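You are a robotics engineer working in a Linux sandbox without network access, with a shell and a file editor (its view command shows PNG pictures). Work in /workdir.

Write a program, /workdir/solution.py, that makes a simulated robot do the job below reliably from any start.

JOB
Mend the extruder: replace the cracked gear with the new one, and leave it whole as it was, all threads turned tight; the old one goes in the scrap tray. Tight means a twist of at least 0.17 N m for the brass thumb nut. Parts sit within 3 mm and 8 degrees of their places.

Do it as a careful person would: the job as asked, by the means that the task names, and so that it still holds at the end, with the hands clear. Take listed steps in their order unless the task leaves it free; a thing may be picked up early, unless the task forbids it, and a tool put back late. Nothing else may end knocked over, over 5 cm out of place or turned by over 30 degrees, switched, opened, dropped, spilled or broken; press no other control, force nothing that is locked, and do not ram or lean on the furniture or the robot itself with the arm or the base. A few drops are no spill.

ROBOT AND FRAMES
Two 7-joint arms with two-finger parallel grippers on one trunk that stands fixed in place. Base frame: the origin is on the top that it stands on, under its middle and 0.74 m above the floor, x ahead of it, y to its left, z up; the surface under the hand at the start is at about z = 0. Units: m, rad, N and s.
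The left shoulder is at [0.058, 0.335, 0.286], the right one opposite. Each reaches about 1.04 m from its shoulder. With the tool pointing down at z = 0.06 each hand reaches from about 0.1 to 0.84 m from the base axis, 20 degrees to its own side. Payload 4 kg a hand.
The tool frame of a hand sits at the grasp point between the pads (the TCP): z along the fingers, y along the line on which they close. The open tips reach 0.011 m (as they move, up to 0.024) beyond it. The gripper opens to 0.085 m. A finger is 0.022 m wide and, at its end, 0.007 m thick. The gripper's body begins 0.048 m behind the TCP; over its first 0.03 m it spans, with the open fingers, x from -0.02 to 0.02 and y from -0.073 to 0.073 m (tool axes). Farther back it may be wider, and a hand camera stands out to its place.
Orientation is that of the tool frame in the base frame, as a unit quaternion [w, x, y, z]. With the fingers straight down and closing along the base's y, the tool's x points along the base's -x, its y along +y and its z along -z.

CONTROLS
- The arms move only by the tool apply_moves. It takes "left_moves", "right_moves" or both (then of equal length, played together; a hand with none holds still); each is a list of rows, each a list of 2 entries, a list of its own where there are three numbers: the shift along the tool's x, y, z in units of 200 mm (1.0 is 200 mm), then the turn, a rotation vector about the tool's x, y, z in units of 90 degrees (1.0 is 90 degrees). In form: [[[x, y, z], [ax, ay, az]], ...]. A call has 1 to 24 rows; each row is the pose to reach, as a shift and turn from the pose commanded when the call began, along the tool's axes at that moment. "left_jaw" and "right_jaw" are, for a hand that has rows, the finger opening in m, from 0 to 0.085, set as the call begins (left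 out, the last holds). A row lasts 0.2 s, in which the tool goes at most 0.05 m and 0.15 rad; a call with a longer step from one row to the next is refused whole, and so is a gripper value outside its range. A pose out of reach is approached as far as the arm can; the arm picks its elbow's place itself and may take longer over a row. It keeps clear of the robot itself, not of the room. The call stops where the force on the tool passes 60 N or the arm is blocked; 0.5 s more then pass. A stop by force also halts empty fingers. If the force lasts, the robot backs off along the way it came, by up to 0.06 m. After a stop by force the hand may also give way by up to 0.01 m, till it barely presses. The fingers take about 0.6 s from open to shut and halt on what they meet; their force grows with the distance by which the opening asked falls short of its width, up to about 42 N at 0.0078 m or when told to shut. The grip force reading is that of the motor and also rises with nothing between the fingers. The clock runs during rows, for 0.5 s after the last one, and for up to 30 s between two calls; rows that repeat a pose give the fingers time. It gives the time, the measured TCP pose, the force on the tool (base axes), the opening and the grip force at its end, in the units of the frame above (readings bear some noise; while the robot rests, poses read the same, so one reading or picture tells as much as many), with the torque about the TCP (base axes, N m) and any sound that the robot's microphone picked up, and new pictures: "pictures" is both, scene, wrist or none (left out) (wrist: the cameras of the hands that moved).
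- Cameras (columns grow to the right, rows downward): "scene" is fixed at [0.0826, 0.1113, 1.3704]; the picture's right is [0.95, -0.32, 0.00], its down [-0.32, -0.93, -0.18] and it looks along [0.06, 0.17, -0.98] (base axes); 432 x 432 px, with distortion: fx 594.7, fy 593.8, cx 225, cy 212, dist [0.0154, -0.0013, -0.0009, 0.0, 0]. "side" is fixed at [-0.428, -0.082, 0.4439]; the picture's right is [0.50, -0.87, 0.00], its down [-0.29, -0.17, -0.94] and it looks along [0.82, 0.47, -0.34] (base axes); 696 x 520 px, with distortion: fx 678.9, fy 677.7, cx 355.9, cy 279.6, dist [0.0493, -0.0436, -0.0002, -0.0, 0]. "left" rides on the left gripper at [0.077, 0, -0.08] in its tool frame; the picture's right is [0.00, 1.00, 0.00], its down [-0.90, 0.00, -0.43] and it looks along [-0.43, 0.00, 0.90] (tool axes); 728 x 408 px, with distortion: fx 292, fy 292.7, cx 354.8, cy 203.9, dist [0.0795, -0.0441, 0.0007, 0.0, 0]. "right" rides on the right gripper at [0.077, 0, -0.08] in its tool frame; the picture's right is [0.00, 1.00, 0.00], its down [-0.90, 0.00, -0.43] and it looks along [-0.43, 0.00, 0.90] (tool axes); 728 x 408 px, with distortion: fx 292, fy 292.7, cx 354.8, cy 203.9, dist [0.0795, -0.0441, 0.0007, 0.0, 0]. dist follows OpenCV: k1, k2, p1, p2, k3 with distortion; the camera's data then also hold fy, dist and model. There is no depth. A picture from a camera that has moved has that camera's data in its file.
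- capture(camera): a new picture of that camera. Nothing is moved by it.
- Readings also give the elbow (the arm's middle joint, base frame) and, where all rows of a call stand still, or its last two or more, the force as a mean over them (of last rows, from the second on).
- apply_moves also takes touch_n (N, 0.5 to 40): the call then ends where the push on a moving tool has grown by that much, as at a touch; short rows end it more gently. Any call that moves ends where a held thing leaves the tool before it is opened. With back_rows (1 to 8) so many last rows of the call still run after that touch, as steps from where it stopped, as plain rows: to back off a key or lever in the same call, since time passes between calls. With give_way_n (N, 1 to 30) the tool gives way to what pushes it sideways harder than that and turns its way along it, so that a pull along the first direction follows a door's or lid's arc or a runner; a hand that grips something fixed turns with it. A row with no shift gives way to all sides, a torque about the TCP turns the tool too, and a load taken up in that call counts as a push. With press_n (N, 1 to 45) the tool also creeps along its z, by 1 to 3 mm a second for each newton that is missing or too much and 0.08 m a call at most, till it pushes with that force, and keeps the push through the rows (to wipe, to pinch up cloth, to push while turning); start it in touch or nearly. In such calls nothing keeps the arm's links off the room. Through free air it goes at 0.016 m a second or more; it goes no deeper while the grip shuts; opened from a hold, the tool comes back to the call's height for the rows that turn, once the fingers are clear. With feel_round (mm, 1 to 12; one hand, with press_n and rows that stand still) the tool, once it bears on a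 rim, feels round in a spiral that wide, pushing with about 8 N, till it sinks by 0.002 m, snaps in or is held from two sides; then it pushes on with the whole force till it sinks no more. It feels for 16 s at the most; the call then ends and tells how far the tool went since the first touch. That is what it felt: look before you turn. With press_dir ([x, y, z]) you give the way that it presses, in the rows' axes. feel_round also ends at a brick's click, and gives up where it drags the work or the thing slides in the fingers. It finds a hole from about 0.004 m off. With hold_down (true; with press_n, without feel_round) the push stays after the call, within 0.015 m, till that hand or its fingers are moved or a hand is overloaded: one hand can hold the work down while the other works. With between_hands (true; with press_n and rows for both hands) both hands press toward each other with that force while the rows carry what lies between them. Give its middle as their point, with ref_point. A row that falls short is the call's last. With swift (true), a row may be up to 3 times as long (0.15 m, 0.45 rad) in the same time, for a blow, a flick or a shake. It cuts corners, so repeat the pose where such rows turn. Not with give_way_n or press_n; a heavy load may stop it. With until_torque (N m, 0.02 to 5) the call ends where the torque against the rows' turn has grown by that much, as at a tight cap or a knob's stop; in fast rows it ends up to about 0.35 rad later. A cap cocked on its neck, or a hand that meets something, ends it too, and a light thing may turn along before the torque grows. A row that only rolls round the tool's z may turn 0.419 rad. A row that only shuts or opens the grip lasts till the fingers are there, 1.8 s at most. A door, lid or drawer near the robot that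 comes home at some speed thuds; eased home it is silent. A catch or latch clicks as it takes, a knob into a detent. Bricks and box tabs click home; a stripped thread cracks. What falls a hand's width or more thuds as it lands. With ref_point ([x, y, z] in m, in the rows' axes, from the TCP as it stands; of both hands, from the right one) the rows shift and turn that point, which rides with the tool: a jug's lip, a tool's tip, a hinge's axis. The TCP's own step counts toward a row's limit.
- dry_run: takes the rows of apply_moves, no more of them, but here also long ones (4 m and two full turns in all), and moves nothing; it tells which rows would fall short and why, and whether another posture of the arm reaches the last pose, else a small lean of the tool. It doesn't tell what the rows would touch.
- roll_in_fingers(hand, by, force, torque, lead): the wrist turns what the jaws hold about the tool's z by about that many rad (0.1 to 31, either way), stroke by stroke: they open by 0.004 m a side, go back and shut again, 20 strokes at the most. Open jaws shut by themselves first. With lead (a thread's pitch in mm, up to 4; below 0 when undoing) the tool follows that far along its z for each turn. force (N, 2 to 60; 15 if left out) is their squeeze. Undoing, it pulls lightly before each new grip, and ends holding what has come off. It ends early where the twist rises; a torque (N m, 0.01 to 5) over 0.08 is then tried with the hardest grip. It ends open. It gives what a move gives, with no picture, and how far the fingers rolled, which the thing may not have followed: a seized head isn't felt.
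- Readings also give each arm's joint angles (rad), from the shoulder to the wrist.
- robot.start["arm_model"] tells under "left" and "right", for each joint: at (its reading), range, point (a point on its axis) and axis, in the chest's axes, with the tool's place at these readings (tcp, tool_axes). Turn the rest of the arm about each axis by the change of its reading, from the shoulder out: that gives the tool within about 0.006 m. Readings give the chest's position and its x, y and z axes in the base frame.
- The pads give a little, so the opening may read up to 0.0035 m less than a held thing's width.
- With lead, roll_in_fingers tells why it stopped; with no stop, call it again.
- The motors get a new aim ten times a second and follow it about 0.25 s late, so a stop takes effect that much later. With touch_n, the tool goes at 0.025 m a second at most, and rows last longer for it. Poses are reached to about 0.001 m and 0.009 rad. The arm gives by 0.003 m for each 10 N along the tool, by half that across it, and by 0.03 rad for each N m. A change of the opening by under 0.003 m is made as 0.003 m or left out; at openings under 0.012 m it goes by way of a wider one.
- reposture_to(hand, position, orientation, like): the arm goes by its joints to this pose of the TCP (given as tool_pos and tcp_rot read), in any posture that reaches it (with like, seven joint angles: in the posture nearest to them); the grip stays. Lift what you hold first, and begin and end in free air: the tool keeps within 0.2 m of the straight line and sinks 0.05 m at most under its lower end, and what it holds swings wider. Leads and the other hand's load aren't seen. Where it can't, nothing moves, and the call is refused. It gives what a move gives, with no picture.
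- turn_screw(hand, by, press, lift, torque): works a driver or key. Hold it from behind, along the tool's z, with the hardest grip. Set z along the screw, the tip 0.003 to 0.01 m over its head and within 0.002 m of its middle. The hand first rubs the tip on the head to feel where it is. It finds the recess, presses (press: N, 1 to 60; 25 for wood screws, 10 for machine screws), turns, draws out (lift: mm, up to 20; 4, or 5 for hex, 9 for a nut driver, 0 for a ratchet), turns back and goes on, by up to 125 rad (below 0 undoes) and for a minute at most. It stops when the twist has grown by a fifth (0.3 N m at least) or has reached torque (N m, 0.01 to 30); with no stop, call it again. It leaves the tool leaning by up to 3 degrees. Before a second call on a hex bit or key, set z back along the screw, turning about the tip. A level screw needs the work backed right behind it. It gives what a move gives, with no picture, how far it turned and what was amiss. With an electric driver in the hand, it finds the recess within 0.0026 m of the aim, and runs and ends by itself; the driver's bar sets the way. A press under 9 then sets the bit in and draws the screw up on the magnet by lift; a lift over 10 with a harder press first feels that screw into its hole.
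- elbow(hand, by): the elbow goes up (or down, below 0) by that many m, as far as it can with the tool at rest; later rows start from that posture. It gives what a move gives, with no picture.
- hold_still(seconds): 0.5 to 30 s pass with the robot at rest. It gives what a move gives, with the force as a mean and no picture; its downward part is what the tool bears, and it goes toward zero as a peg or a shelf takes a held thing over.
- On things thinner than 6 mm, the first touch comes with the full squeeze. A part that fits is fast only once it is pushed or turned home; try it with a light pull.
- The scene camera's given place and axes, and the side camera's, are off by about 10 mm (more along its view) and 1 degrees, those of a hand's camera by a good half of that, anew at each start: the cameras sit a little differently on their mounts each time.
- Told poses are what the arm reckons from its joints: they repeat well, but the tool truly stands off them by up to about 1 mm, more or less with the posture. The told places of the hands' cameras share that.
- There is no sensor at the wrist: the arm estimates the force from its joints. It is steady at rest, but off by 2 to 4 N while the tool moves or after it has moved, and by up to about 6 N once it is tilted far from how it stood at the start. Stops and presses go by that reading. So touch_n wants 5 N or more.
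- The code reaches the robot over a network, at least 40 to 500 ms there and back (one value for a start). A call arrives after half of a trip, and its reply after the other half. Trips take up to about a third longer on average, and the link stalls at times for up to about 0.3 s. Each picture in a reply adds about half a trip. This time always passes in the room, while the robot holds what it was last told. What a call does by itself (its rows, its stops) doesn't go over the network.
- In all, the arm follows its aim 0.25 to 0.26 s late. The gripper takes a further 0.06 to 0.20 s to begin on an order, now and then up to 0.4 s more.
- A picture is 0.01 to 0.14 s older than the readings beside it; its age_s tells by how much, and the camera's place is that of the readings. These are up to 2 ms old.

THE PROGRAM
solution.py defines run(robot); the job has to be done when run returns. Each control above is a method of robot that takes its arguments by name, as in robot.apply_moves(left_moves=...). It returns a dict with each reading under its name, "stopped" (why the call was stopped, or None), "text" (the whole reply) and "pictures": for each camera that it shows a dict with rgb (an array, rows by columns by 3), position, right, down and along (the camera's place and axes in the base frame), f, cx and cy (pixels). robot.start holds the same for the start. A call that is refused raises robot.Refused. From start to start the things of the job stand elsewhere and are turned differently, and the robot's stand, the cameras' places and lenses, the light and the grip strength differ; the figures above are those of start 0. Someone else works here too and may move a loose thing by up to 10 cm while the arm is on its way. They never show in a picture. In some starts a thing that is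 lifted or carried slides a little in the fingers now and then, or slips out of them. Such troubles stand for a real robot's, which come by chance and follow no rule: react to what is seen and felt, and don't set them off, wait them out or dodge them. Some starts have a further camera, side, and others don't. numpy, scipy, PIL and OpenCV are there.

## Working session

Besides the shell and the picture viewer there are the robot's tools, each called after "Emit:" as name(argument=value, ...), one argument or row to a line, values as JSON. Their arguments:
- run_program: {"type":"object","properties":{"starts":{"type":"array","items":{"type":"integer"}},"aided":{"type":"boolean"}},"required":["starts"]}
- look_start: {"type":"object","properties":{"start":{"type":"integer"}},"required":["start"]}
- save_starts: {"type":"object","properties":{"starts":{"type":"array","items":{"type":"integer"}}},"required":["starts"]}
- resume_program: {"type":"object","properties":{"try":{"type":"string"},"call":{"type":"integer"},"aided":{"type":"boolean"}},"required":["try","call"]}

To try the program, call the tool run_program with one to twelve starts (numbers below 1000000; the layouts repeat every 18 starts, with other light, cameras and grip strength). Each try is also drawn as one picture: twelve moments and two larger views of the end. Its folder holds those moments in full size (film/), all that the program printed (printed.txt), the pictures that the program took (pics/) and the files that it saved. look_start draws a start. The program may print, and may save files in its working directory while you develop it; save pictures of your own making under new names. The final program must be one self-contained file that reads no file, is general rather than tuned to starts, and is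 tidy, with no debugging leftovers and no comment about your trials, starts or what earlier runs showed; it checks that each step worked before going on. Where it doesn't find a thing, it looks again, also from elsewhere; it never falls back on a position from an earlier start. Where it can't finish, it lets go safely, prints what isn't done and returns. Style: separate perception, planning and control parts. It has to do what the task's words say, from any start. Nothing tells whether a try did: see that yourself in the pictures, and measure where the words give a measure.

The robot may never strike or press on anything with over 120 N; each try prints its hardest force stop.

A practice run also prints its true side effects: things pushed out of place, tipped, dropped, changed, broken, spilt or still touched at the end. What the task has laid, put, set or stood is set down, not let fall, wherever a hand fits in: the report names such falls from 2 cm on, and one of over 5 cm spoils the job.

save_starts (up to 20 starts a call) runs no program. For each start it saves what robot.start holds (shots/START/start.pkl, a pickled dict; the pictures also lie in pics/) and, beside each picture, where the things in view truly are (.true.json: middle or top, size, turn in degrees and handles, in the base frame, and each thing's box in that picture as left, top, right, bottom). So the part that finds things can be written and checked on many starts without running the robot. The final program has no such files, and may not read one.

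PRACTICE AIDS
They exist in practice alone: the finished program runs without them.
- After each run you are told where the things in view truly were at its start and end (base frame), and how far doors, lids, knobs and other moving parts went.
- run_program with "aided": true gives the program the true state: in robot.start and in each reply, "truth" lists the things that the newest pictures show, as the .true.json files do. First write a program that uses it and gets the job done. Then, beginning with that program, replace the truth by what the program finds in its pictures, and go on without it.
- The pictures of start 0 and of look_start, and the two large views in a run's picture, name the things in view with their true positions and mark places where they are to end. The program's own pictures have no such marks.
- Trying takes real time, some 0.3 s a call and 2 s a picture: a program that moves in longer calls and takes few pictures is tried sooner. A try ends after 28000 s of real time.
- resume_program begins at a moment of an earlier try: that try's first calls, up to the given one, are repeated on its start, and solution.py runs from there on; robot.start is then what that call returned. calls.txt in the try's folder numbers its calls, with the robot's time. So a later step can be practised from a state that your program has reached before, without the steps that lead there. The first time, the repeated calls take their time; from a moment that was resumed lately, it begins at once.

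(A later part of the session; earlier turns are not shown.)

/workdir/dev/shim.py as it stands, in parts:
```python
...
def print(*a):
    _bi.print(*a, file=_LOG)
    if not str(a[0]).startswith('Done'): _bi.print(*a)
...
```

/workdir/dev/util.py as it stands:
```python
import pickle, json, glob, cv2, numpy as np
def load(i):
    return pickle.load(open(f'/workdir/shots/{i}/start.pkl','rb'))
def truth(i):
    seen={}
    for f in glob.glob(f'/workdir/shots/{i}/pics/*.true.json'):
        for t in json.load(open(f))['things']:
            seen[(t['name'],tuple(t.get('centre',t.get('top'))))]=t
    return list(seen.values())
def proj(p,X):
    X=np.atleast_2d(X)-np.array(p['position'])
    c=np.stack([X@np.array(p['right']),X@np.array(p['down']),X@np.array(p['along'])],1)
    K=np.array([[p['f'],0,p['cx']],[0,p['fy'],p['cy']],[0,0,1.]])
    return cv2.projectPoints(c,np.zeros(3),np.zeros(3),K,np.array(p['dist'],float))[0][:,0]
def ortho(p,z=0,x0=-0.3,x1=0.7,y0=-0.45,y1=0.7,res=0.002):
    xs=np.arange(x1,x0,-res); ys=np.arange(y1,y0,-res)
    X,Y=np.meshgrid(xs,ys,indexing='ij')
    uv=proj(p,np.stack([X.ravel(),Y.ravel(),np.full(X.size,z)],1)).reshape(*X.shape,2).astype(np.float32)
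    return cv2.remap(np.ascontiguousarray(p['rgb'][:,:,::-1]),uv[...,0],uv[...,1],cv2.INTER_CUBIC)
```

Emit:
run_program(
  starts=[101,102,103,109,110,113,115,118],
  aided=true,
)

```text
start 101: the program ran to its end; ended at 1491 s after 862 calls; force stops 0; side effects: extruder leaflet is still touched; picture: runs/034_start101/film.png
truly, at the start (base frame, m): gear middle [0.269, 0.313, 0.013], turned -177.0 degrees; idler bridge middle [0.101, 0.192, 0.055], turned -138.0 degrees; brass thumb nut middle [0.142, 0.23, 0.078], turned -138.0 degrees; brass thumb nut middle [0.059, 0.155, 0.078], turned -138.0 degrees; cracked gear middle [0.095, 0.187, 0.052], turned -138.0 degrees; tray top [0.483, 0.452, 0.004], turned -155.0 degrees; leaflet middle [0.371, -0.017, 0.133], turned -154.0 degrees; scrap tray middle [0.483, 0.452, 0.015], turned -155.0 degrees
truly, at the end (base frame, m): gear middle [0.095, 0.187, 0.052], turned 141.0 degrees; idler bridge middle [0.1, 0.192, 0.055], turned -138.0 degrees; brass thumb nut middle [0.138, 0.074, 0.007], turned -102.0 degrees; brass thumb nut middle [0.059, 0.155, 0.083], turned -12.0 degrees; cracked gear middle [0.482, 0.453, 0.017], turned -132.0 degrees; tray top [0.483, 0.452, 0.004], turned -155.0 degrees; leaflet middle [0.371, -0.018, 0.133], turned -154.0 degrees
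ingers
(153) TROUBLE Dropped the idler bridge slipped out of the fingers
(158) TROUBLE Blocked the right hand was held up (stopped in row 2 (right hand): the arm was blocked; the commanded pose is now the measured one)
(160) TROUBLE Dropped the idler bridge slipped out of the fingers
(164) TROUBLE Dropped the idler bridge slipped out of the fingers
(170) TROUBLE Dropped the idler bridge slipped out of the fingers
(298) TROUBLE Dropped the idler bridge slipped out of the fingers
(345) VERDICT recovered idler bridge from 132  0.75/t90/z-0 0.76/t0/z0 0.94/t90/z0 0.93/t90/z0 0.86/t90/z-0 0.86/t90/z0 0.85/t90/z0 0.91/t0/z0
(417) INJECT new gear [0.2688 0.3125 0.0683] [-0. -0.  0.]
(420) TROUBLE Dropped the new gear slipped out of the fingers
(435) VERDICT recovered new gear from 420  0.56/t3/z-1
(445) TROUBLE Dropped the new gear slipped out of the fingers
(483) VERDICT recovered new gear from 445  0.45/t6/z1 0.51/t0/z0
(493) INJECT new gear [0.2208 0.133  0.0922] [-5. 34. -0.]
(497) TROUBLE Dropped the new gear slipped out of the fingers
(512) VERDICT recovered new gear from 497  0.55/t3/z-1
(545) INJECT idler bridge [0.2037 0.399  0.0741] [-0.  0.  0.]
(548) TROUBLE Dropped the idler bridge slipped out of the fingers
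(594) VERDICT recovered idler bridge from 548  0.74/t91/z-0 0.88/t0/z0
(644) INJECT thumb nut [0.2553 0.1975 0.1033] [ 7. 29.  0.]
(648) TROUBLE Dropped the thumb nut slipped out of the fingers
(663) VERDICT recovered thumb nut from 648  0.89/t2/z-0
(677) INJECT thumb nut [0.0588 0.1548 0.1409] [  5. -14.   0.]
(681) TROUBLE Dropped the thumb nut slipped out of the fingers
(834) VERDICT recovered thumb nut from 681  0.92/t180/z0 0.76/t91/z0 0.80/t0/z0
(860) TROUBLE Blocked the right hand was held up (stopped in row 1 (right hand): the arm was blocked (upper arm on something outside); the commanded p
Stopped while tightening the second nut: the right hand was held up (stopped in row 1 (right hand): the arm was blocked (upper arm on something outside); the commanded pose is now the measured one).
(862) TROUBLE Blocked the right hand was held up (stopped in row 1 (right hand): the arm was blocked (upper arm on something outside); the commanded p
The right hand stays where it is: the right hand was held up (stopped in row 1 (right hand): the arm was blocked (upper arm on something outside); the commanded pose is now the measured one).
Not done: tightening the second nut, tightening the first nut.
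(862) real 3077 s, cpu 320 s, calls 862, pictures 128

start 102: the simulator could not run this start; take another

start 103: the simulator could not run this start; take another

start 109: the program ran to its end; ended at 70 s after 63 calls; force stops 0; side effects: none; picture: runs/034_start109/film.png
truly, at the start (base frame, m): gear middle [0.224, 0.301, 0.013], turned 129.0 degrees; idler bridge middle [0.043, 0.148, 0.055], turned -129.0 degrees; brass thumb nut middle [0.078, 0.192, 0.078], turned -129.0 degrees; brass thumb nut middle [0.007, 0.105, 0.078], turned -129.0 degrees; cracked gear middle [0.038, 0.142, 0.052], turned -129.0 degrees; tray top [0.239, 0.458, 0.004], turned 11.0 degrees; leaflet middle [0.399, 0.039, 0.133], turned -124.0 degrees; scrap tray middle [0.239, 0.458, 0.015], turned 11.0 degrees; circuit board middle [0.662, 0.278, 0.007], turned -139.0 degrees; orange filament spool middle [0.762, 0.467, 0.032], turned 166.0 degrees
truly, at the end (base frame, m): gear middle [0.224, 0.301, 0.013], turned 129.0 degrees; idler bridge middle [0.043, 0.148, 0.055], turned -129.0 degrees; brass thumb nut middle [0.078, 0.192, 0.078], turned -129.0 degrees; brass thumb nut middle [0.007, 0.105, 0.078], turned -129.0 degrees; cracked gear middle [0.038, 0.142, 0.052], turned -129.0 degrees; tray top [0.239, 0.458, 0.004], turned 11.0 degrees; leaflet middle [0.399, 0.039, 0.133], turned -124.0 degrees
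(61) TROUBLE Trouble the scrap tray is nowhere to be seen
Stopped while finding the parts: the scrap tray is nowhere to be seen.
Not done: finding the parts, taking the first nut off, taking the second nut off, taking the bridge off, taking the cracked gear off, putting the cracked gear in the tray, fitting the new gear, fitting the bridge, tightening the second nut, tightening the first nut.
(63) real 136 s, cpu 14 s, calls 63, pictures 19

start 110: the program ran to its end; ended at 1014 s after 541 calls; force stops 0; side effects: ex bridge on the floor; picture: runs/034_start110/film.png
truly, at the start (base frame, m): gear middle [0.217, -0.046, 0.013], turned 86.0 degrees; idler bridge middle [0.108, 0.161, 0.055], turned 93.0 degrees; brass thumb nut middle [0.111, 0.105, 0.078], turned 93.0 degrees; brass thumb nut middle [0.106, 0.217, 0.078], turned 93.0 degrees; cracked gear middle [0.108, 0.169, 0.052], turned 93.0 degrees; tray top [0.107, -0.182, 0.004], turned -160.0 degrees
truly, at the end (base frame, m): gear middle [0.108, 0.169, 0.052], turned 79.0 degrees; idler bridge middle [0.44, -0.238, -0.723], turned -18.0 degrees; brass thumb nut middle [0.111, 0.105, 0.078], turned 111.0 degrees; brass thumb nut middle [0.106, 0.217, 0.078], turned -172.0 degrees; cracked gear middle [0.108, -0.18, 0.017], turned 110.0 degrees; tray top [0.107, -0.182, 0.004], turned -160.0 degrees; orange t-shirt middle [0.008, 0.687, 0.002], its own corners (two of the hem, then the upper outer ends) [[0.232, 0.864, 0.002], [0.247, 0.531, 0.002], [-0.095, 0.43, 0.003], [-0.118, 0.934, 0.003]], the middle of its top edge [-0.194, 0.678, 0.002], 100% lying open; folded orange t-shirt middle [0.043, 1.107, 0.031], turned 94.0 degrees; folded orange t-shirt middle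 [0.044, 1.104, 0.01], turned 91.0 degrees
(203) INJECT idler bridge [0.1067 0.1609 0.1528] [12.  8.  0.]
(207) TROUBLE Dropped the idler bridge slipped out of the fingers
(316) INJECT idler bridge [0.4903 0.0831 0.0579] [ 0. -0. -0.]
(319) TROUBLE Dropped the idler bridge slipped out of the fingers
(339) VERDICT recovered idler bridge from 207 on seat 0.91/t180/z0 1.06/t180/z0 0.47/t180/z0 0.81/t90/z0
(353) INJECT thumb nut [-0.026   0.1524  0.0835] [-0. -0. -0.]
(356) TROUBLE Dropped the thumb nut slipped out of the fingers
(371) VERDICT recovered thumb nut from 356  0.90/t0/z0
(541) real 2271 s, cpu 143 s, calls 541, pictures 75

start 113: the program ran to its end; ended at 488 s after 288 calls; force stops 0; side effects: none; picture: runs/034_start113/film.png
truly, at the start (base frame, m): gear middle [0.259, 0.295, 0.013], turned 175.0 degrees; idler bridge middle [0.149, 0.212, 0.055], turned -140.0 degrees; brass thumb nut middle [0.192, 0.248, 0.078], turned -140.0 degrees; brass thumb nut middle [0.107, 0.175, 0.078], turned -140.0 degrees; cracked gear middle [0.143, 0.207, 0.052], turned -140.0 degrees; tray top [0.361, 0.421, 0.004], turned -105.0 degrees; leaflet middle [0.317, 0.098, 0.133], turned -135.0 degrees; scrap tray middle [0.361, 0.421, 0.015], turned -105.0 degrees
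truly, at the end (base frame, m): gear middle [0.259, 0.295, 0.013], turned 175.0 degrees; idler bridge middle [0.149, 0.212, 0.055], turned -140.0 degrees; brass thumb nut middle [0.066, 0.043, 0.012], turned 173.0 degrees; brass thumb nut middle [0.107, 0.175, 0.078], turned -140.0 degrees; cracked gear middle [0.143, 0.207, 0.052], turned -140.0 degrees; tray top [0.361, 0.421, 0.004], turned -105.0 degrees; leaflet middle [0.317, 0.098, 0.133], turned -135.0 degrees
(69) INJECT thumb nut [0.159  0.1684 0.1184] [0. 0. 0.]
(72) TROUBLE Dropped the thumb nut slipped out of the fingers
(286) TROUBLE Trouble the thumb nut could not be stood up again
(286) VERDICT LOST thumb nut from 72 0.68/t101/z0 0.69/t100/z0 0.72/t100/z0 0.71/t101/z0 0.69/t104/z-1 0.70/t101/z0 0.70/t100/z-0 0.06/t84/z-0 0.69/t1
Stopped while taking the first nut off: the thumb nut could not be stood up again.
Not done: taking the first nut off, taking the second nut off, taking the bridge off, taking the cracked gear off, putting the cracked gear in the tray, fitting the new gear, fitting the bridge, tightening the second nut, tightening the first nut.
(288) real 1161 s, cpu 138 s, calls 288, pictures 79

start 115: the program ran to its end; ended at 269 s after 153 calls; force stops 0; side effects: ex nut0 on the floor; picture: runs/034_start115/film.png
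truly, at the start (base frame, m): gear middle [0.124, 0.066, 0.013], turned 128.0 degrees; idler bridge middle [0.088, 0.19, 0.055], turned 97.0 degrees; brass thumb nut middle [0.094, 0.135, 0.078], turned 97.0 degrees; brass thumb nut middle [0.081, 0.246, 0.078], turned 97.0 degrees; cracked gear middle [0.087, 0.198, 0.052], turned 97.0 degrees; tray top [0.122, -0.196, 0.004], turned 91.0 degrees; scrap tray middle [0.122, -0.196, 0.015], turned 91.0 degrees
truly, at the end (base frame, m): gear middle [0.124, 0.066, 0.013], turned 128.0 degrees; idler bridge middle [0.088, 0.19, 0.055], turned 97.0 degrees; brass thumb nut middle [-0.281, 0.659, -0.728], turned 148.0 degrees; brass thumb nut middle [0.081, 0.246, 0.078], turned 97.0 degrees; cracked gear middle [0.087, 0.198, 0.052], turned 97.0 degrees; tray top [0.122, -0.198, 0.004], turned 90.0 degrees; orange t-shirt middle [-0.05, 0.708, 0.002], its own corners (two of the hem, then the upper outer ends) [[0.161, 0.9, 0.002], [0.2, 0.569, 0.002], [-0.135, 0.444, 0.003], [-0.194, 0.945, 0.003]], the middle of its top edge [-0.251, 0.684, 0.002], 100% lying open
(69) INJECT thumb nut [0.0936 0.1341 0.1358] [ 0.  0. -0.]
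(72) TROUBLE Dropped the thumb nut slipped out of the fingers
(151) TROUBLE Trouble the thumb nut is nowhere to be seen
(151) VERDICT LOST thumb nut from 72 0.01/t76/z-2 0.04/t85/z44 0.08/t90/z0
Stopped while taking the first nut off: the thumb nut is nowhere to be seen.
Not done: taking the first nut off, taking the second nut off, taking the bridge off, taking the cracked gear off, putting the cracked gear in the tray, fitting the new gear, fitting the bridge, tightening the second nut, tightening the first nut.
(153) real 633 s, cpu 48 s, calls 153, pictures 29

start 118: the program ran to its end; ended at 3700 s after 3128 calls; force stops 0; side effects: none; picture: runs/034_start118/film.png
truly, at the start (base frame, m): gear middle [0.265, 0.386, 0.013], turned 40.0 degrees; idler bridge middle [0.116, 0.201, 0.055], turned -140.0 degrees; brass thumb nut middle [0.159, 0.236, 0.078], turned -140.0 degrees; brass thumb nut middle [0.073, 0.165, 0.078], turned -140.0 degrees; cracked gear middle [0.11, 0.195, 0.052], turned -140.0 degrees; tray top [0.441, 0.472, 0.004], turned -140.0 degrees; leaflet middle [0.451, 0.074, 0.133], turned -150.0 degrees; scrap tray middle [0.441, 0.472, 0.015], turned -140.0 degrees
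truly, at the end (base frame, m): gear middle [0.109, 0.196, 0.052], turned -114.0 degrees; idler bridge middle [0.29, 0.224, 0.018], turned -89.0 degrees; brass thumb nut middle [0.134, 0.061, 0.007], turned -58.0 degrees; brass thumb nut middle [0.211, 0.138, 0.007], turned -53.0 degrees; cracked gear middle [0.44, 0.472, 0.017], turned -141.0 degrees; tray top [0.441, 0.472, 0.004], turned -140.0 degrees; leaflet middle [0.45, 0.076, 0.133], turned -151.0 degrees
(130) INJECT idler bridge [0.2843 0.2368 0.1085] [  7. -18.   0.]
(134) TROUBLE Dropped the idler bridge slipped out of the fingers
(527) VERDICT recovered idler bridge from 134  1.00/t180/z0 0.86/t91/z0 0.86/t88/z-0 0.85/t89/z-0 0.84/t84/z-0 0.90/t88/z0 0.77/t0/z0
(628) INJECT new gear [0.1394 0.1929 0.1547] [ 2. 27.  0.]
(632) TROUBLE Dropped the new gear slipped out of the fingers
(765) TROUBLE Blocked the right hand was held up (out of reach)
(1252) VERDICT recovered new gear from 632  0.39/t142/z-0 0.40/t144/z-1 0.42/t150/z-2 0.41/t148/z-1 0.60/t180/z0 0.52/t140/z-0 0.62/t2/z-1
(1262) INJECT new gear [0.3345 0.2767 0.066 ] [ 0.  0. -0.]
(1265) TROUBLE Dropped the new gear slipped out of the fingers
(1324) VERDICT recovered new gear from 1265  0.60/t0/z0
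(1364) INJECT idler bridge [0.2562 0.2347 0.1024] [-3. 29. -0.]
(1368) TROUBLE Dropped the idler bridge slipped out of the fingers
(1726) VERDICT recovered idler bridge from 1368  0.84/t0/z0 0.88/t0/z0 0.87/t0/z0 0.87/t0/z0
(1875) VERDICT recovered idler bridge from 1818  0.88/t0/z0
(1989) VERDICT recovered idler bridge from 1879  0.88/t0/z0
(2102) VERDICT recovered idler bridge from 1993  0.88/t0/z0
(2215) VERDICT recovered idler bridge from 2106  0.89/t0/z0
(2329) VERDICT recovered idler bridge from 2219  0.89/t0/z0
(2443) VERDICT recovered idler bridge from 2333  0.88/t0/z0
(2557) VERDICT recovered idler bridge from 2447  0.89/t0/z0
(2671) VERDICT recovered idler bridge from 2561  0.89/t0/z0
(2785) VERDICT recovered idler bridge from 2675  0.89/t0/z0
(2899) VERDICT recovered idler bridge from 2789  0.89/t0/z0
(3012) VERDICT recovered idler bridge from 2903  0.89/t0/z0
(3125) VERDICT recovered idler bridge from 3016  0.88/t0/z0
(3125) TROUBLE Trouble the idler bridge could not be picked up
Stopped while fitting the bridge: the idler bridge could not be picked up.
Not done: fitting the bridge, tightening the second nut, tightening the first nut.
(3128) real 6728 s, cpu 1393 s, calls 3128, pictures 157
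```

```bash
cd /workdir/dev && python lg.py 034_start109 0 70 | cut -c1-200 | grep -v " go<" ; ls ../runs/034_start109/pics | head -30
```

```text
=== step 0 begins after call 0
 search extruder reach 0.7 score 0.63 [0.0481 0.15 0. ] ERR [5.1 2. 0. ] yaw 1.0 
#6 t6.8 elbow tuck_elbow<go<retire n0 {'hand': 'left', 'by': 0.3} p[0.3304 0.64 0.3454] y-180.0 l-0.0 o0.0853 g0 F[0.0, -0.5, 0.8] q7 -2.12 e-0.05
#8 t11.0 elbow tuck_elbow<go<retire n0 {'hand': 'left', 'by': 0.3} p[0.0925 0.8079 0.341 ] y-179.9 l0.0 o0.0853 g0 F[0.9, -0.7, -0.1] q7 -1.46 e-0.05
 search extruder reach 0.1 score 0.80 [0.046 0.149 0. ]
 locate extruder 0.69 [0.0458 0.1482 0.0022] ERR [2.7 0.4 2.2] yaw 0.6 
 search extruder reach 0.06 score 0.64 [0.0478 0.1503 0. ] ERR [4.8 2.3 0. ] yaw 1.0 
 search extruder reach 0.06 score 0.65 [0.0478 0.1503 0. ] ERR [4.8 2.3 0. ] yaw 1.0 
 search extruder reach 0.06 score 0.52 [0.0478 0.1503 0. ] ERR [4.8 2.3 0. ] yaw 1.0 
 search leaflet reach 0.7 score 1.00 [0.4011 0.0414 0. ] ERR [ 2.1 2.4 -0.5] yaw -0.5 
 search leaflet reach 0.7 score 1.00 [0.4034 0.0437 0. ] ERR [ 4.4 4.7 -0.5] yaw -0.5 
 search leaflet reach 0.7 score 0.06 [ 0.408 -0.1042 0. ] ERR [ 9. -143.2 -0.5] yaw 85.4 
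 search extruder reach 0.035 score 0.59 [0.0461 0.1484 0. ]
 locate extruder 0.63 [0.0462 0.1482 0.0002] ERR [3.2 0.6 0.2] yaw 0.5 
 search extruder reach 0.035 score 0.25 [0.0444 0.1504 0. ]
 locate extruder 0.59 [0.0437 0.1486 0.0043] ERR [1.2 1.1 4.3] yaw 0.9 
 search extruder reach 0.035 score 0.25 [0.0488 0.15 0. ]
 locate extruder 0.54 [ 0.0474 0.1494 -0.0014] ERR [ 4.7 0.6 -1.4] yaw 0.6 
 search extruder reach 0.035 score 0.67 [0.0429 0.1483 0. ]
 locate extruder 0.57 [0.0434 0.1491 0.0007] ERR [-0.3 0.7 0.7] yaw 0.4 
#28 t30.3 elbow tuck_elbow<go<travel n0 {'hand': 'right', 'by': 0.3} p[0.082 0.1866 0.1467] y-16.4 l-0.2 o0.0853 g0 F[2.0, -0.4, -0.6] q7 -1.77 e0.01
 search extruder reach 0.035 score 0.18 [0.0417 0.1486 0. ]
 locate extruder 0.61 [0.0454 0.1487 0.0024] ERR [1.8 0.3 2.4] yaw -0.2 
 search extruder reach 0.035 score 0.31 [0.0407 0.1485 0. ]
 locate extruder 0.52 [0.0433 0.1479 0.0003] ERR [0. 0.4 0.3] yaw 0.0 
 calibrate True 7 [ 0.9 -4.6 0.5 -3.2 -4.4 6.4] [0.0428 0.1485 0. ] -128.80809858364586 ERR [-0.2 0.5 -0. ] yaw 0.2  [0.76 0.64 0.54 0.57 0.62 0.64 0.57]
 search extruder reach 0.06 score 0.60 [0.0459 0.1485 0. ] ERR [2.9 0.5 0. ] yaw 1.0 
 search extruder reach 0.06 score 0.61 [0.0459 0.1485 0. ] ERR [2.9 0.5 0. ] yaw 1.0 
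 search extruder reach 0.06 score 0.49 [0.0459 0.1485 0. ] ERR [2.9 0.5 0. ] yaw 1.0 
 search leaflet reach 0.7 score 0.99 [0.3964 0.0414 0. ] ERR [-2.6 2.4 -0.5] yaw -0.5 
 search leaflet reach 0.7 score 0.99 [0.3964 0.0414 0. ] ERR [-2.6 2.4 -0.5] yaw -0.5 
 search leaflet reach 0.7 score 0.06 [ 0.4034 -0.1042 0. ] ERR [ 4.4 -143.2 -0.5] yaw 88.9 
 search leaflet reach 0.03 score 0.47 [0.4011 0.0506 0. ]
 locate leaflet NONE
 search leaflet reach 0.03 score 0.07 [0.3803 0.0368 0. ]
 locate leaflet NONE
 search leaflet reach 0.03 score 0.02 [0.3826 0.0387 0. ]
 locate leaflet NONE
 search leaflet reach 0.03 score 0.03 [0.3803 0.0298 0. ]
 locate leaflet NONE
 search leaflet reach 0.03 score 0.05 [0.3964 0.0497 0. ]
 locate leaflet NONE
 search leaflet reach 0.03 score 0.01 [0.3726 0.0492 0. ]
 locate leaflet NONE
 search leaflet reach 0.03 score 0.01 [0.3964 0.0414 0. ]
 locate leaflet NONE
 search new gear reach 0.7 score 0.65 [0.2255 0.3014 0. ] ERR [1.5 0.4 0. ] yaw 1.0 
 search new gear reach 0.7 score 0.65 [0.2255 0.3014 0. ] ERR [1.5 0.4 0. ] yaw -4.0 
 search new gear reach 0.7 score 0.72 [0.2255 0.3014 0. ] ERR [1.5 0.4 0. ] yaw -4.0 
 search scrap tray reach 0.7 score 0.36 [-0.2832 0.1453 0. ] ERR [-522.2 -312.7 0. ] yaw 39.1 
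 search scrap tray reach 0.7 score 0.36 [-0.045 -0.0586 0. ] ERR [-284. -516.6 0. ] yaw -25.4 
 search scrap tray reach 0.7 score 0.36 [-0.0458 -0.0584 0. ] ERR [-284.8 -516.4 0. ] yaw -25.4 
 search scrap tray reach 0.25 score 0.21 [0.2443 0.3942 0. ] ERR [ 5.3 -63.8 0. ] yaw 81.8 
#39 t46.3 elbow tuck_elbow<go<travel n0 {'hand': 'right', 'by': 0.3} p[0.2144 0.1457 0.2004] y163.9 l0.1 o0.0853 g0 F[0.1, -1.1, -0.1] q7 1.42 e-0.06
 search scrap tray reach 0.25 score 0.19 [0.2478 0.3947 0. ] ERR [ 8.8 -63.3 0. ] yaw -4.1 
 search scrap tray reach 0.7 score 0.36 [-0.0458 -0.0584 0. ]
 search scrap tray reach 0.25 score 0.30 [0.4493 0.1809 0. ] ERR [ 210.3 -277.1 0. ] yaw -41.5 
 search scrap tray reach 0.25 score 0.49 [0.238 0.4484 0. ] ERR [-1. -9.6 0. ] yaw -0.7 
 search scrap tray reach 0.25 score 0.39 [-0.1323 0.2673 0. ] ERR [-371.3 -190.7 0. ] yaw 69.8 
 search scrap tray reach 0.25 score 0.45 [ 0.0571 -0.0866 0. ]
 search scrap tray reach 0.25 score 0.48 [-0.1583 -0.0381 0. ]
 search scrap tray reach 0.25 score 0.22 [ 0.4988 -0.2033 0. ]
 TROUBLE Trouble the scrap tray is nowhere to be seen
Stopped while finding the parts: the scrap tray is nowhere to be seen.
Not done: finding the parts, taking the first nut off, taking the second nut off, taking the bridge off, taking the cracked gear off, putting the cracked gear in the tray, fitting the new gear, fittin
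real 136 s, cpu 14 s, calls 63, pictures 19
000_left.json
000_left.png
000_right.json
000_right.png
000_scene.json
000_scene.png
000_side.json
000_side.png
003_scene.json
003_scene.png
010_scene.json
010_scene.png
013_right.json
013_right.png
014_scene.json
014_scene.png
017_right.json
017_right.png
021_right.json
021_right.png
024_right.json
024_right.png
027_right.json
027_right.png
033_right.json
033_right.png
036_right.json
036_right.png
040_right.json
040_right.png
```

```bash
cd /workdir/dev && python lg.py 034_start118 1720 1890 | cut -c1-250 | head -70
```

```text
#1720 dry travel<travel_to_any<circle | right hand would fall short: row 6, 7, 8, 9, 10, 11, 12, 13 (row 6: joint 7 at its end (1 is at the shoulder); short by 0.004 m and 0.279 rad; another posture o
#1721 dry travel<travel_to_any<circle | right hand would fall short: row 9, 10, 11, 12, 13 (row 9: joint 6, 7 at its end (1 is at the shoulder); short by 0.005 m and 0.105 rad; another posture of the 
#1722 dry travel<travel_to_any<circle | right hand would fall short: row 8, 9, 10, 11 (row 8: joint 6, 7 at its end (1 is at the shoulder); short by 0.009 m and 0.209 rad; another posture of the arm r
#1723 dry travel<travel_to_any<circle | right hand would fall short: row 7, 8, 9, 10, 11, 12 (row 7: joint 7 at its end (1 is at the shoulder); short by 0.003 m and 0.192 rad; another posture of the a
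#1724 dry travel<travel_to_any<circle | right hand would fall short: row 7, 8, 9, 10, 11, 12, 13, 14 (row 7: joint 6, 7 at its end (1 is at the shoulder); short by 0.019 m and 0.227 rad; another postu
#1725 dry travel<travel_to_any<circle | right hand would fall short: row 7, 8, 9, 10, 11, 12, 13, 14, 15, 16 (row 7: joint 6, 7 at its end (1 is at the shoulder); short by 0.012 m and 0.105 rad; anoth
#1726 dry travel<travel_to_any<circle | right hand would fall short: row 3, 4, 5, 6, 7, 8, 9, 10 (row 3: joint 7 at its end (1 is at the shoulder); short by 0.016 m and 0.105 rad; another posture of t
 TROUBLE Blocked the right hand has no way there
 TROUBLE Blocked the right hand has no way there
 sits_at idler bridge 0.00 moved [0. 0. 0.] in hand [-131.3 87.5 92.1] ERR [-174.1 -22.9 37. ] yaw -51.4 (true tilt 90)
 sits_at idler bridge 0.24 moved [ 1.5 -0.4 0. ] in hand [ -72.5 -144.4 91.7] ERR [-172.6 -23.3 37. ] yaw -51.1 (true tilt 90)
 posture idler bridge 0.87 [1677, 1681] [0.29 0.2232 0.017 ] tilt 0 low 0.0 ERR [ 0. -0.8 -1. ] yaw 179.0 (true tilt 90)
VERDICT recovered idler bridge from 1368 0.84/t0/z0 0.88/t0/z0 0.87/t0/z0 0.87/t0/z0
#1728 t2283.0 r go<travel<hover n3 j0.047 p[0.2891 0.2232 0.1134] y90.2 l0.2 o0.0476 g0 F[-0.5, -1.6, -1.7] q7 3.06 e-0.14
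#1729 t2284.2 elbow tuck_elbow<go<travel n0 {'hand': 'right', 'by': 0.3} p[0.2891 0.2231 0.113 ] y90.2 l0.2 o0.0476 g0 F[-0.3, -1.5, -1.5] q7 3.06 e-0.14
 search idler bridge reach 0.035 score 0.41 [0.2953 0.2291 0. ]
 locate idler bridge NONE
 search idler bridge reach 0.13 score 0.41 [0.2953 0.2291 0. ]
 locate idler bridge NONE
#1731 t2286.4 elbow tuck_elbow<travel<travel_to_any n0 {'hand': 'right', 'by': 0.3} p[0.2891 0.2231 0.1131] y90.2 l0.2 o0.0476 g0 F[-0.2, -1.5, -1.5] q7 3.06 e-0.14
#1732 dry travel<travel_to_any<circle | right hand would fall short: row 2, 3, 4, 5 (row 2: joint 7 at its end (1 is at the shoulder); short by 0.019 m and 0.262 rad; another posture of the arm reache
#1733 dry travel<travel_to_any<circle | right hand would fall short: row 10, 11, 12, 13, 14, 15 (row 10: joint 6, 7 at its end (1 is at the shoulder); short by 0.015 m and 0.279 rad; another posture o
#1734 dry travel<travel_to_any<circle | right hand would fall short: row 3, 4, 5, 6, 7, 8, 9, 10, 11, 12, 13 (row 3: joint 7 at its end (1 is at the shoulder); short by 0.037 m and 0.052 rad; another 
#1735 dry travel<travel_to_any<circle | right hand would fall short: row 9, 10, 11, 12, 13 (row 9: joint 6, 7 at its end (1 is at the shoulder); short by 0.019 m and 0.105 rad; another posture of the 
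#1736 dry travel<travel_to_any<circle | right hand would fall short: row 9, 10, 11, 12, 13, 14, 15 (row 9: joint 6, 7 at its end (1 is at the shoulder); short by 0.025 m and 0.087 rad; another posture
#1737 dry travel<travel_to_any<circle | right hand would fall short: row 7, 8, 9, 10, 11, 12, 13 (row 7: joint 7 at its end (1 is at the shoulder); short by 0.009 m and 0.209 rad; another posture of t
#1738 dry travel<travel_to_any<circle | right hand would fall short: row 13, 14, 15, 16, 17, 18, 19, 20 (row 13: joint 6, 7 at its end (1 is at the shoulder); short by 0.014 m and 0.279 rad; another p
#1739 dry travel<travel_to_any<circle | right hand would fall short: row 11, 12, 13, 14, 15, 16, 17, 18, 19, 20, 21 (row 11: joint 6, 7 at its end (1 is at the shoulder); short by 0.014 m and 0.07 rad
#1740 dry travel<travel_to_any<circle | right hand would fall short: row 12, 13, 14, 15, 16, 17, 18, 19, 20, 21 (row 12: joint 6, 7 at its end (1 is at the shoulder); short by 0.011 m and 0.017 rad; a
 TROUBLE Blocked the right hand has no way there
#1741 t2294.7 elbow tuck_elbow<travel<travel_to_any n0 {'hand': 'right', 'by': 0.3} p[0.2891 0.2231 0.1131] y90.2 l0.2 o0.0476 g0 F[-0.3, -1.6, -1.6] q7 3.06 e-0.14
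#1742 dry travel<travel_to_any<circle | right hand would fall short: row 2, 3, 4, 5 (row 2: joint 7 at its end (1 is at the shoulder); short by 0.018 m and 0.244 rad; another posture of the arm reache
#1743 dry travel<travel_to_any<circle | right hand would fall short: row 7, 8, 9, 10, 11, 12 (row 7: joint 6, 7 at its end (1 is at the shoulder); short by 0.007 m and 0.087 rad; another posture of th
#1744 dry travel<travel_to_any<circle | right hand would fall short: row 3, 4, 5, 6, 7, 8, 9, 10, 11, 12, 13 (row 3: joint 7 at its end (1 is at the shoulder); short by 0.035 m and 0.035 rad; another 
#1745 dry travel<travel_to_any<circle | right hand would fall short: row 7, 8, 9, 10, 11, 12, 13 (row 7: joint 6, 7 at its end (1 is at the shoulder); short by 0.005 m and 0.052 rad; another posture o
#1746 dry travel<travel_to_any<circle | right hand would fall short: row 9, 10, 11, 12, 13, 14, 15 (row 9: joint 6, 7 at its end (1 is at the shoulder); short by 0.022 m and 0.105 rad; another posture
#1747 dry travel<travel_to_any<circle | right hand would fall short: row 13, 14, 15, 16, 17, 18, 19, 20 (row 13: joint 6, 7 at its end (1 is at the shoulder); short by 0.022 m and 0.209 rad; another p
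#1748 dry travel<travel_to_any<circle | right hand would fall short: row 11, 12, 13, 14, 15, 16 (row 11: joint 6, 7 at its end (1 is at the shoulder); short by 0.01 m and 0.087 rad; another posture of
#1749 dry travel<travel_to_any<circle | right hand would fall short: row 13, 14, 15, 16, 17, 18, 19, 20, 21, 22, 23 (row 13: joint 6, 7 at its end (1 is at the shoulder); short by 0.014 m and 0.0 rad;
#1750 dry travel<travel_to_any<circle | right hand would fall short: row 15, 16, 17, 18, 19, 20, 21, 22, 23, 24 (row 15: joint 6, 7 at its end (1 is at the shoulder); short by 0.034 m and 0.035 rad; a
 TROUBLE Blocked the right hand has no way there
#1751 t2302.3 elbow tuck_elbow<travel<travel_to_any n0 {'hand': 'right', 'by': 0.3} p[0.2892 0.2231 0.1131] y90.2 l0.2 o0.0476 g0 F[-0.3, -1.6, -1.5] q7 3.06 e-0.14
#1752 dry travel<travel_to_any<circle | right hand would fall short: row 2, 3, 4 (row 2: joint 7 at its end (1 is at the shoulder); short by 0.023 m and 0.244 rad; another posture of the arm reaches t
#1753 dry travel<travel_to_any<circle | right hand would fall short: row 3, 4, 5, 6, 7, 8, 9, 10, 11, 12 (row 3: joint 7 at its end (1 is at the shoulder); short by 0.031 m and 0.035 rad; another post
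#1754 dry travel<travel_to_any<circle | right hand would fall short: row 8, 9, 10, 11, 12 (row 8: joint 6, 7 at its end (1 is at the shoulder); short by 0.038 m and 0.209 rad; another posture of the a
#1755 dry travel<travel_to_any<circle | right hand would fall short: row 9, 10, 11, 12, 13, 14, 15 (row 9: joint 6, 7 at its end (1 is at the shoulder); short by 0.008 m and 0.07 rad; another posture 
#1756 dry travel<travel_to_any<circle | right hand would fall short: row 12, 13, 14, 15, 16, 17, 18 (row 12: joint 6, 7 at its end (1 is at the shoulder); short by 0.012 m and 0.244 rad; another postu
#1757 dry travel<travel_to_any<circle | right hand would fall short: row 10, 11, 12, 13, 14, 15, 16 (row 10: joint 6, 7 at its end (1 is at the shoulder); short by 0.028 m and 0.105 rad; another postu
#1758 dry travel<travel_to_any<circle | right hand would fall short: row 7, 8, 9, 10, 11, 12 (row 7: joint 6, 7 at its end (1 is at the shoulder); short by 0.035 m and 0.209 rad; another posture of th
#1759 dry travel<travel_to_any<circle | right hand would fall short: row 8, 9, 10 (row 8: joint 6, 7 at its end (1 is at the shoulder); short by 0.007 m and 0.052 rad; another posture of the arm reach
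#1760 dry travel<travel_to_any<circle | right hand would fall short: row 14, 15, 16, 17, 18, 19, 20, 21, 22, 23 (row 14: joint 6, 7 at its end (1 is at the shoulder); short by 0.015 m and 0.0 rad; ano
 TROUBLE Blocked the right hand has no way there
#1761 t2311.3 elbow tuck_elbow<travel<travel_to_any n0 {'hand': 'right', 'by': 0.3} p[0.2891 0.2231 0.1131] y90.2 l0.2 o0.0476 g0 F[-0.4, -1.6, -1.6] q7 3.06 e-0.14
#1762 dry travel<travel_to_any<circle | right hand would fall short: row 2, 3, 4, 5, 6 (row 2: joint 7 at its end (1 is at the shoulder); short by 0.016 m and 0.227 rad; another posture of the arm rea
#1763 dry travel<travel_to_any<circle | right hand would fall short: row 6, 7, 8, 9, 10, 11, 12 (row 6: joint 6, 7 at its end (1 is at the shoulder); short by 0.021 m and 0.192 rad; another posture of
#1764 dry travel<travel_to_any<circle | right hand would fall short: row 3, 4, 5, 6, 7, 8, 9, 10, 11, 12, 13, 14 (row 3: joint 7 at its end (1 is at the shoulder); short by 0.035 m and 0.052 rad; anot
#1765 dry travel<travel_to_any<circle | right hand would fall short: row 8, 9, 10, 11, 12 (row 8: joint 6, 7 at its end (1 is at the shoulder); short by 0.017 m and 0.209 rad; another posture of the a
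#1766 dry travel<travel_to_any<circle | right hand would fall short: row 10, 11, 12, 13 (row 10: joint 6, 7 at its end (1 is at the shoulder); short by 0.036 m and 0.157 rad; another posture of the ar
#1767 dry travel<travel_to_any<circle | right hand would fall short: row 10, 11, 12, 13, 14, 15, 16, 17 (row 10: joint 6, 7 at its end (1 is at the shoulder); short by 0.018 m and 0.087 rad; another p
#1768 dry travel<travel_to_any<circle | right hand would fall short: row 11, 12, 13, 14, 15, 16, 17 (row 11: joint 6, 7 at its end (1 is at the shoulder); short by 0.038 m and 0.157 rad; another postu
#1769 dry travel<travel_to_any<circle | right hand would fall short: row 15, 16, 17, 18, 19, 20, 21, 22, 23 (row 15: joint 6, 7 at its end (1 is at the shoulder); short by 0.02 m and 0.192 rad; anothe
#1770 dry travel<travel_to_any<circle | right hand would fall short: row 13, 14, 15, 16, 17, 18, 19, 20, 21, 22 (row 13: joint 6, 7 at its end (1 is at the shoulder); short by 0.025 m and 0.157 rad; a
 TROUBLE Blocked the right hand has no way there
#1771 t2320.2 elbow tuck_elbow<travel<travel_to_any n0 {'hand': 'right', 'by': 0.3} p[0.2891 0.2232 0.1131] y90.2 l0.2 o0.0476 g0 F[-0.4, -1.6, -1.6] q7 3.06 e-0.14
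#1772 dry travel<travel_to_any<circle | right hand would fall short: row 2, 3, 4, 5, 6, 7, 8 (row 2: joint 7 at its end (1 is at the shoulder); short by 0.013 m and 0.227 rad; another posture of the a
#1773 dry travel<travel_to_any<circle | right hand would fall short: row 8, 9, 10, 11, 12, 13, 14 (row 8: joint 6, 7 at its end (1 is at the shoulder); short by 0.006 m and 0.087 rad; another posture 
#1774 dry travel<travel_to_any<circle | right hand would fall short: row 9, 10, 11, 12, 13, 14, 15 (row 9: joint 6, 7 at its end (1 is at the shoulder); short by 0.006 m and 0.052 rad; another posture
#1775 dry travel<travel_to_any<circle | right hand would fall short: row 6, 7, 8, 9, 10, 11, 12, 13, 14, 15 (row 6: joint 6, 7 at its end (1 is at the shoulder); short by 0.02 m and 0.017 rad; another
#1776 dry travel<travel_to_any<circle | right hand would fall short: row 12, 13, 14, 15, 16, 17, 18, 19, 20 (row 12: joint 6, 7 at its end (1 is at the shoulder); short by 0.012 m and 0.157 rad; anoth
#1777 dry travel<travel_to_any<circle | right hand would fall short: row 12, 13, 14, 15, 16, 17, 18, 19, 20, 21, 22 (row 12: joint 6, 7 at its end (1 is at the shoulder); short by 0.017 m and 0.227 ra
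```

```bash
cd /workdir/dev && grep -n " q7 " ../runs/034_start118/log.txt | grep -v "hand': 'left\| l " | awk -F'#' '{split($2,a," "); if (a[1]>735 && a[1]<830) print "#"$2}' | sed 's/ F\[.*\] q7/ q7/' | cut -c1-190; grep "^#76[0-9] dry" ../runs/034_start118/log.txt | cut -c1-250; python - <<'E'
from mod import *
ims=[cv2.resize(cv2.imread('/workdir/runs/034_start109/pics/010_scene.png'),(816,816))]
fs=sorted(glob.glob('/workdir/runs/034_start109/pics/*_right.png')+glob.glob('/workdir/runs/034_start109/pics/*_left.png')); print([f[-14:] for f in fs])
ims.append(np.vstack([cv2.imread(fs[k]) for k in (9,12)]))
cv2.imwrite('/workdir/pics/m1.png',np.hstack(ims))
E
```

```text
#760 t1200.4 r go<travel<approach n6 {'right_jaw': 0.0} p[0.214  0.1912 0.1363] y118.4 l-0.2 o0.0000 g24 q7 3.06 e-0.23  
#761 t1201.5 elbow tuck_elbow<go<travel n0 {'hand': 'right', 'by': 0.3} p[0.2135 0.1914 0.1366] y118.5 l-0.1 o0.0000 g25 q7 3.06 e-0.23  
#762 t1206.6 r descend<drag<recover n21 {'touch_n': 6} p[0.2162 0.1931 0.0511] y118.4 l0.1 o0.0000 g25 q7 3.04 e-0.24 STOP row 21: touch 
#763 t1208.0 r descend<drag<recover n4 {'touch_n': 6} p[0.2158 0.1934 0.05  ] y118.4 l0.2 o0.0000 g25 q7 3.05 e-0.24 STOP row 3: touch 
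#764 t1209.5 r press<drag<recover n10 {'press_n': 5} p[0.219  0.1963 0.0463] y118.4 l0.1 o0.0000 g24 q7 3.06 e-0.24  
#765 t1212.0 r go<drag<recover n2  p[0.2328 0.1913 0.1213] y117.3 l-0.7 o0.0000 g25 q7 3.06 e-0.23  
#766 t1213.7 elbow tuck_elbow<travel<travel_to_any n0 {'hand': 'right', 'by': 0.3} p[0.2328 0.1914 0.1211] y117.3 l-0.6 o0.0000 g25 q7 3.06 e-0.23  
#776 t1224.0 elbow tuck_elbow<travel<travel_to_any n0 {'hand': 'right', 'by': 0.3} p[0.2329 0.1914 0.1212] y117.3 l-0.6 o0.0000 g25 q7 3.06 e-0.23  
#786 t1234.8 elbow tuck_elbow<travel<travel_to_any n0 {'hand': 'right', 'by': 0.3} p[0.2328 0.1914 0.1212] y117.3 l-0.6 o0.0000 g25 q7 3.06 e-0.23  
#796 t1246.9 elbow tuck_elbow<travel<travel_to_any n0 {'hand': 'right', 'by': 0.3} p[0.2329 0.1914 0.1212] y117.3 l-0.6 o0.0000 g24 q7 3.06 e-0.23  
#806 t1255.7 elbow tuck_elbow<travel<travel_to_any n0 {'hand': 'right', 'by': 0.3} p[0.2329 0.1914 0.1212] y117.3 l-0.6 o0.0000 g24 q7 3.06 e-0.23  
#816 t1269.2 elbow tuck_elbow<travel<travel_to_any n0 {'hand': 'right', 'by': 0.3} p[0.2329 0.1914 0.1212] y117.3 l-0.6 o0.0000 g24 q7 3.06 e-0.23  
#818 t1272.3 r go<travel<travel_to_any n9  p[0.2169 0.1944 0.1632] y45.9 l-0.1 o0.0000 g25 q7 1.86 e-0.22  
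#819 t1276.0 elbow tuck_elbow<go<travel n0 {'hand': 'right', 'by': 0.3} p[0.2159 0.1938 0.1626] y46.2 l0.0 o0.0000 g25 q7 2.55 e-0.04  
#820 t1278.5 r go<travel<travel_to_any n8  p[0.2025 0.1953 0.1996] y-16.6 l-0.2 o0.0000 g25 q7 1.29 e-0.08  
#821 t1279.8 elbow tuck_elbow<go<travel n0 {'hand': 'right', 'by': 0.3} p[0.2017 0.1952 0.2003] y-16.4 l-0.3 o0.0000 g25 q7 1.35 e-0.06  
#824 t1282.9 r go<travel<travel_to_any n2  p[0.2016 0.1957 0.1301] y-16.8 l0.2 o0.0000 g25 q7 1.25 e-0.09  
#825 t1284.2 elbow tuck_elbow<go<travel n0 {'hand': 'right', 'by': 0.3} p[0.2013 0.195  0.1296] y-16.9 l0.2 o0.0000 g24 q7 1.31 e-0.07  
#828 t1288.6 r go<travel<travel_to_any n12  p[0.2122 0.1773 0.1301] y73.7 l-0.1 o0.0000 g25 q7 2.64 e-0.14  
#829 t1290.5 elbow tuck_elbow<go<travel n0 {'hand': 'right', 'by': 0.3} p[0.2121 0.1772 0.1297] y73.5 l-0.1 o0.0000 g25 q7 2.92 e-0.07  
#767 dry travel<travel_to_any<circle | right hand would fall short: row 1, 2, 3, 4 (row 1: joint 7 at its end (1 is at the shoulder); short by 0.02 m and 0.209 rad; another posture of the arm reaches the last pose)
#768 dry travel<travel_to_any<circle | right hand would fall short: row 9, 10, 11, 12, 13, 14 (row 9: joint 6, 7 at its end (1 is at the shoulder); short by 0.017 m and 0.122 rad; another posture of the arm reaches the last pose)
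#769 dry travel<travel_to_any<circle | right hand would fall short: row 1, 2, 3, 4, 5, 6, 7, 8, 9, 10, 11 (row 1: joint 7 at its end (1 is at the shoulder); short by 0.033 m and 0.035 rad; another posture of the arm reaches the last pose)
['s/000_left.png', '/000_right.png', '/013_right.png', '/017_right.png', '/021_right.png', '/024_right.png', '/027_right.png', '/033_right.png', '/036_right.png', '/040_right.png', '/046_right.png', '/053_right.png', '/057_right.png', '/060_right.png', '/064_right.png', '/067_right.png', '/071_right.png']
```

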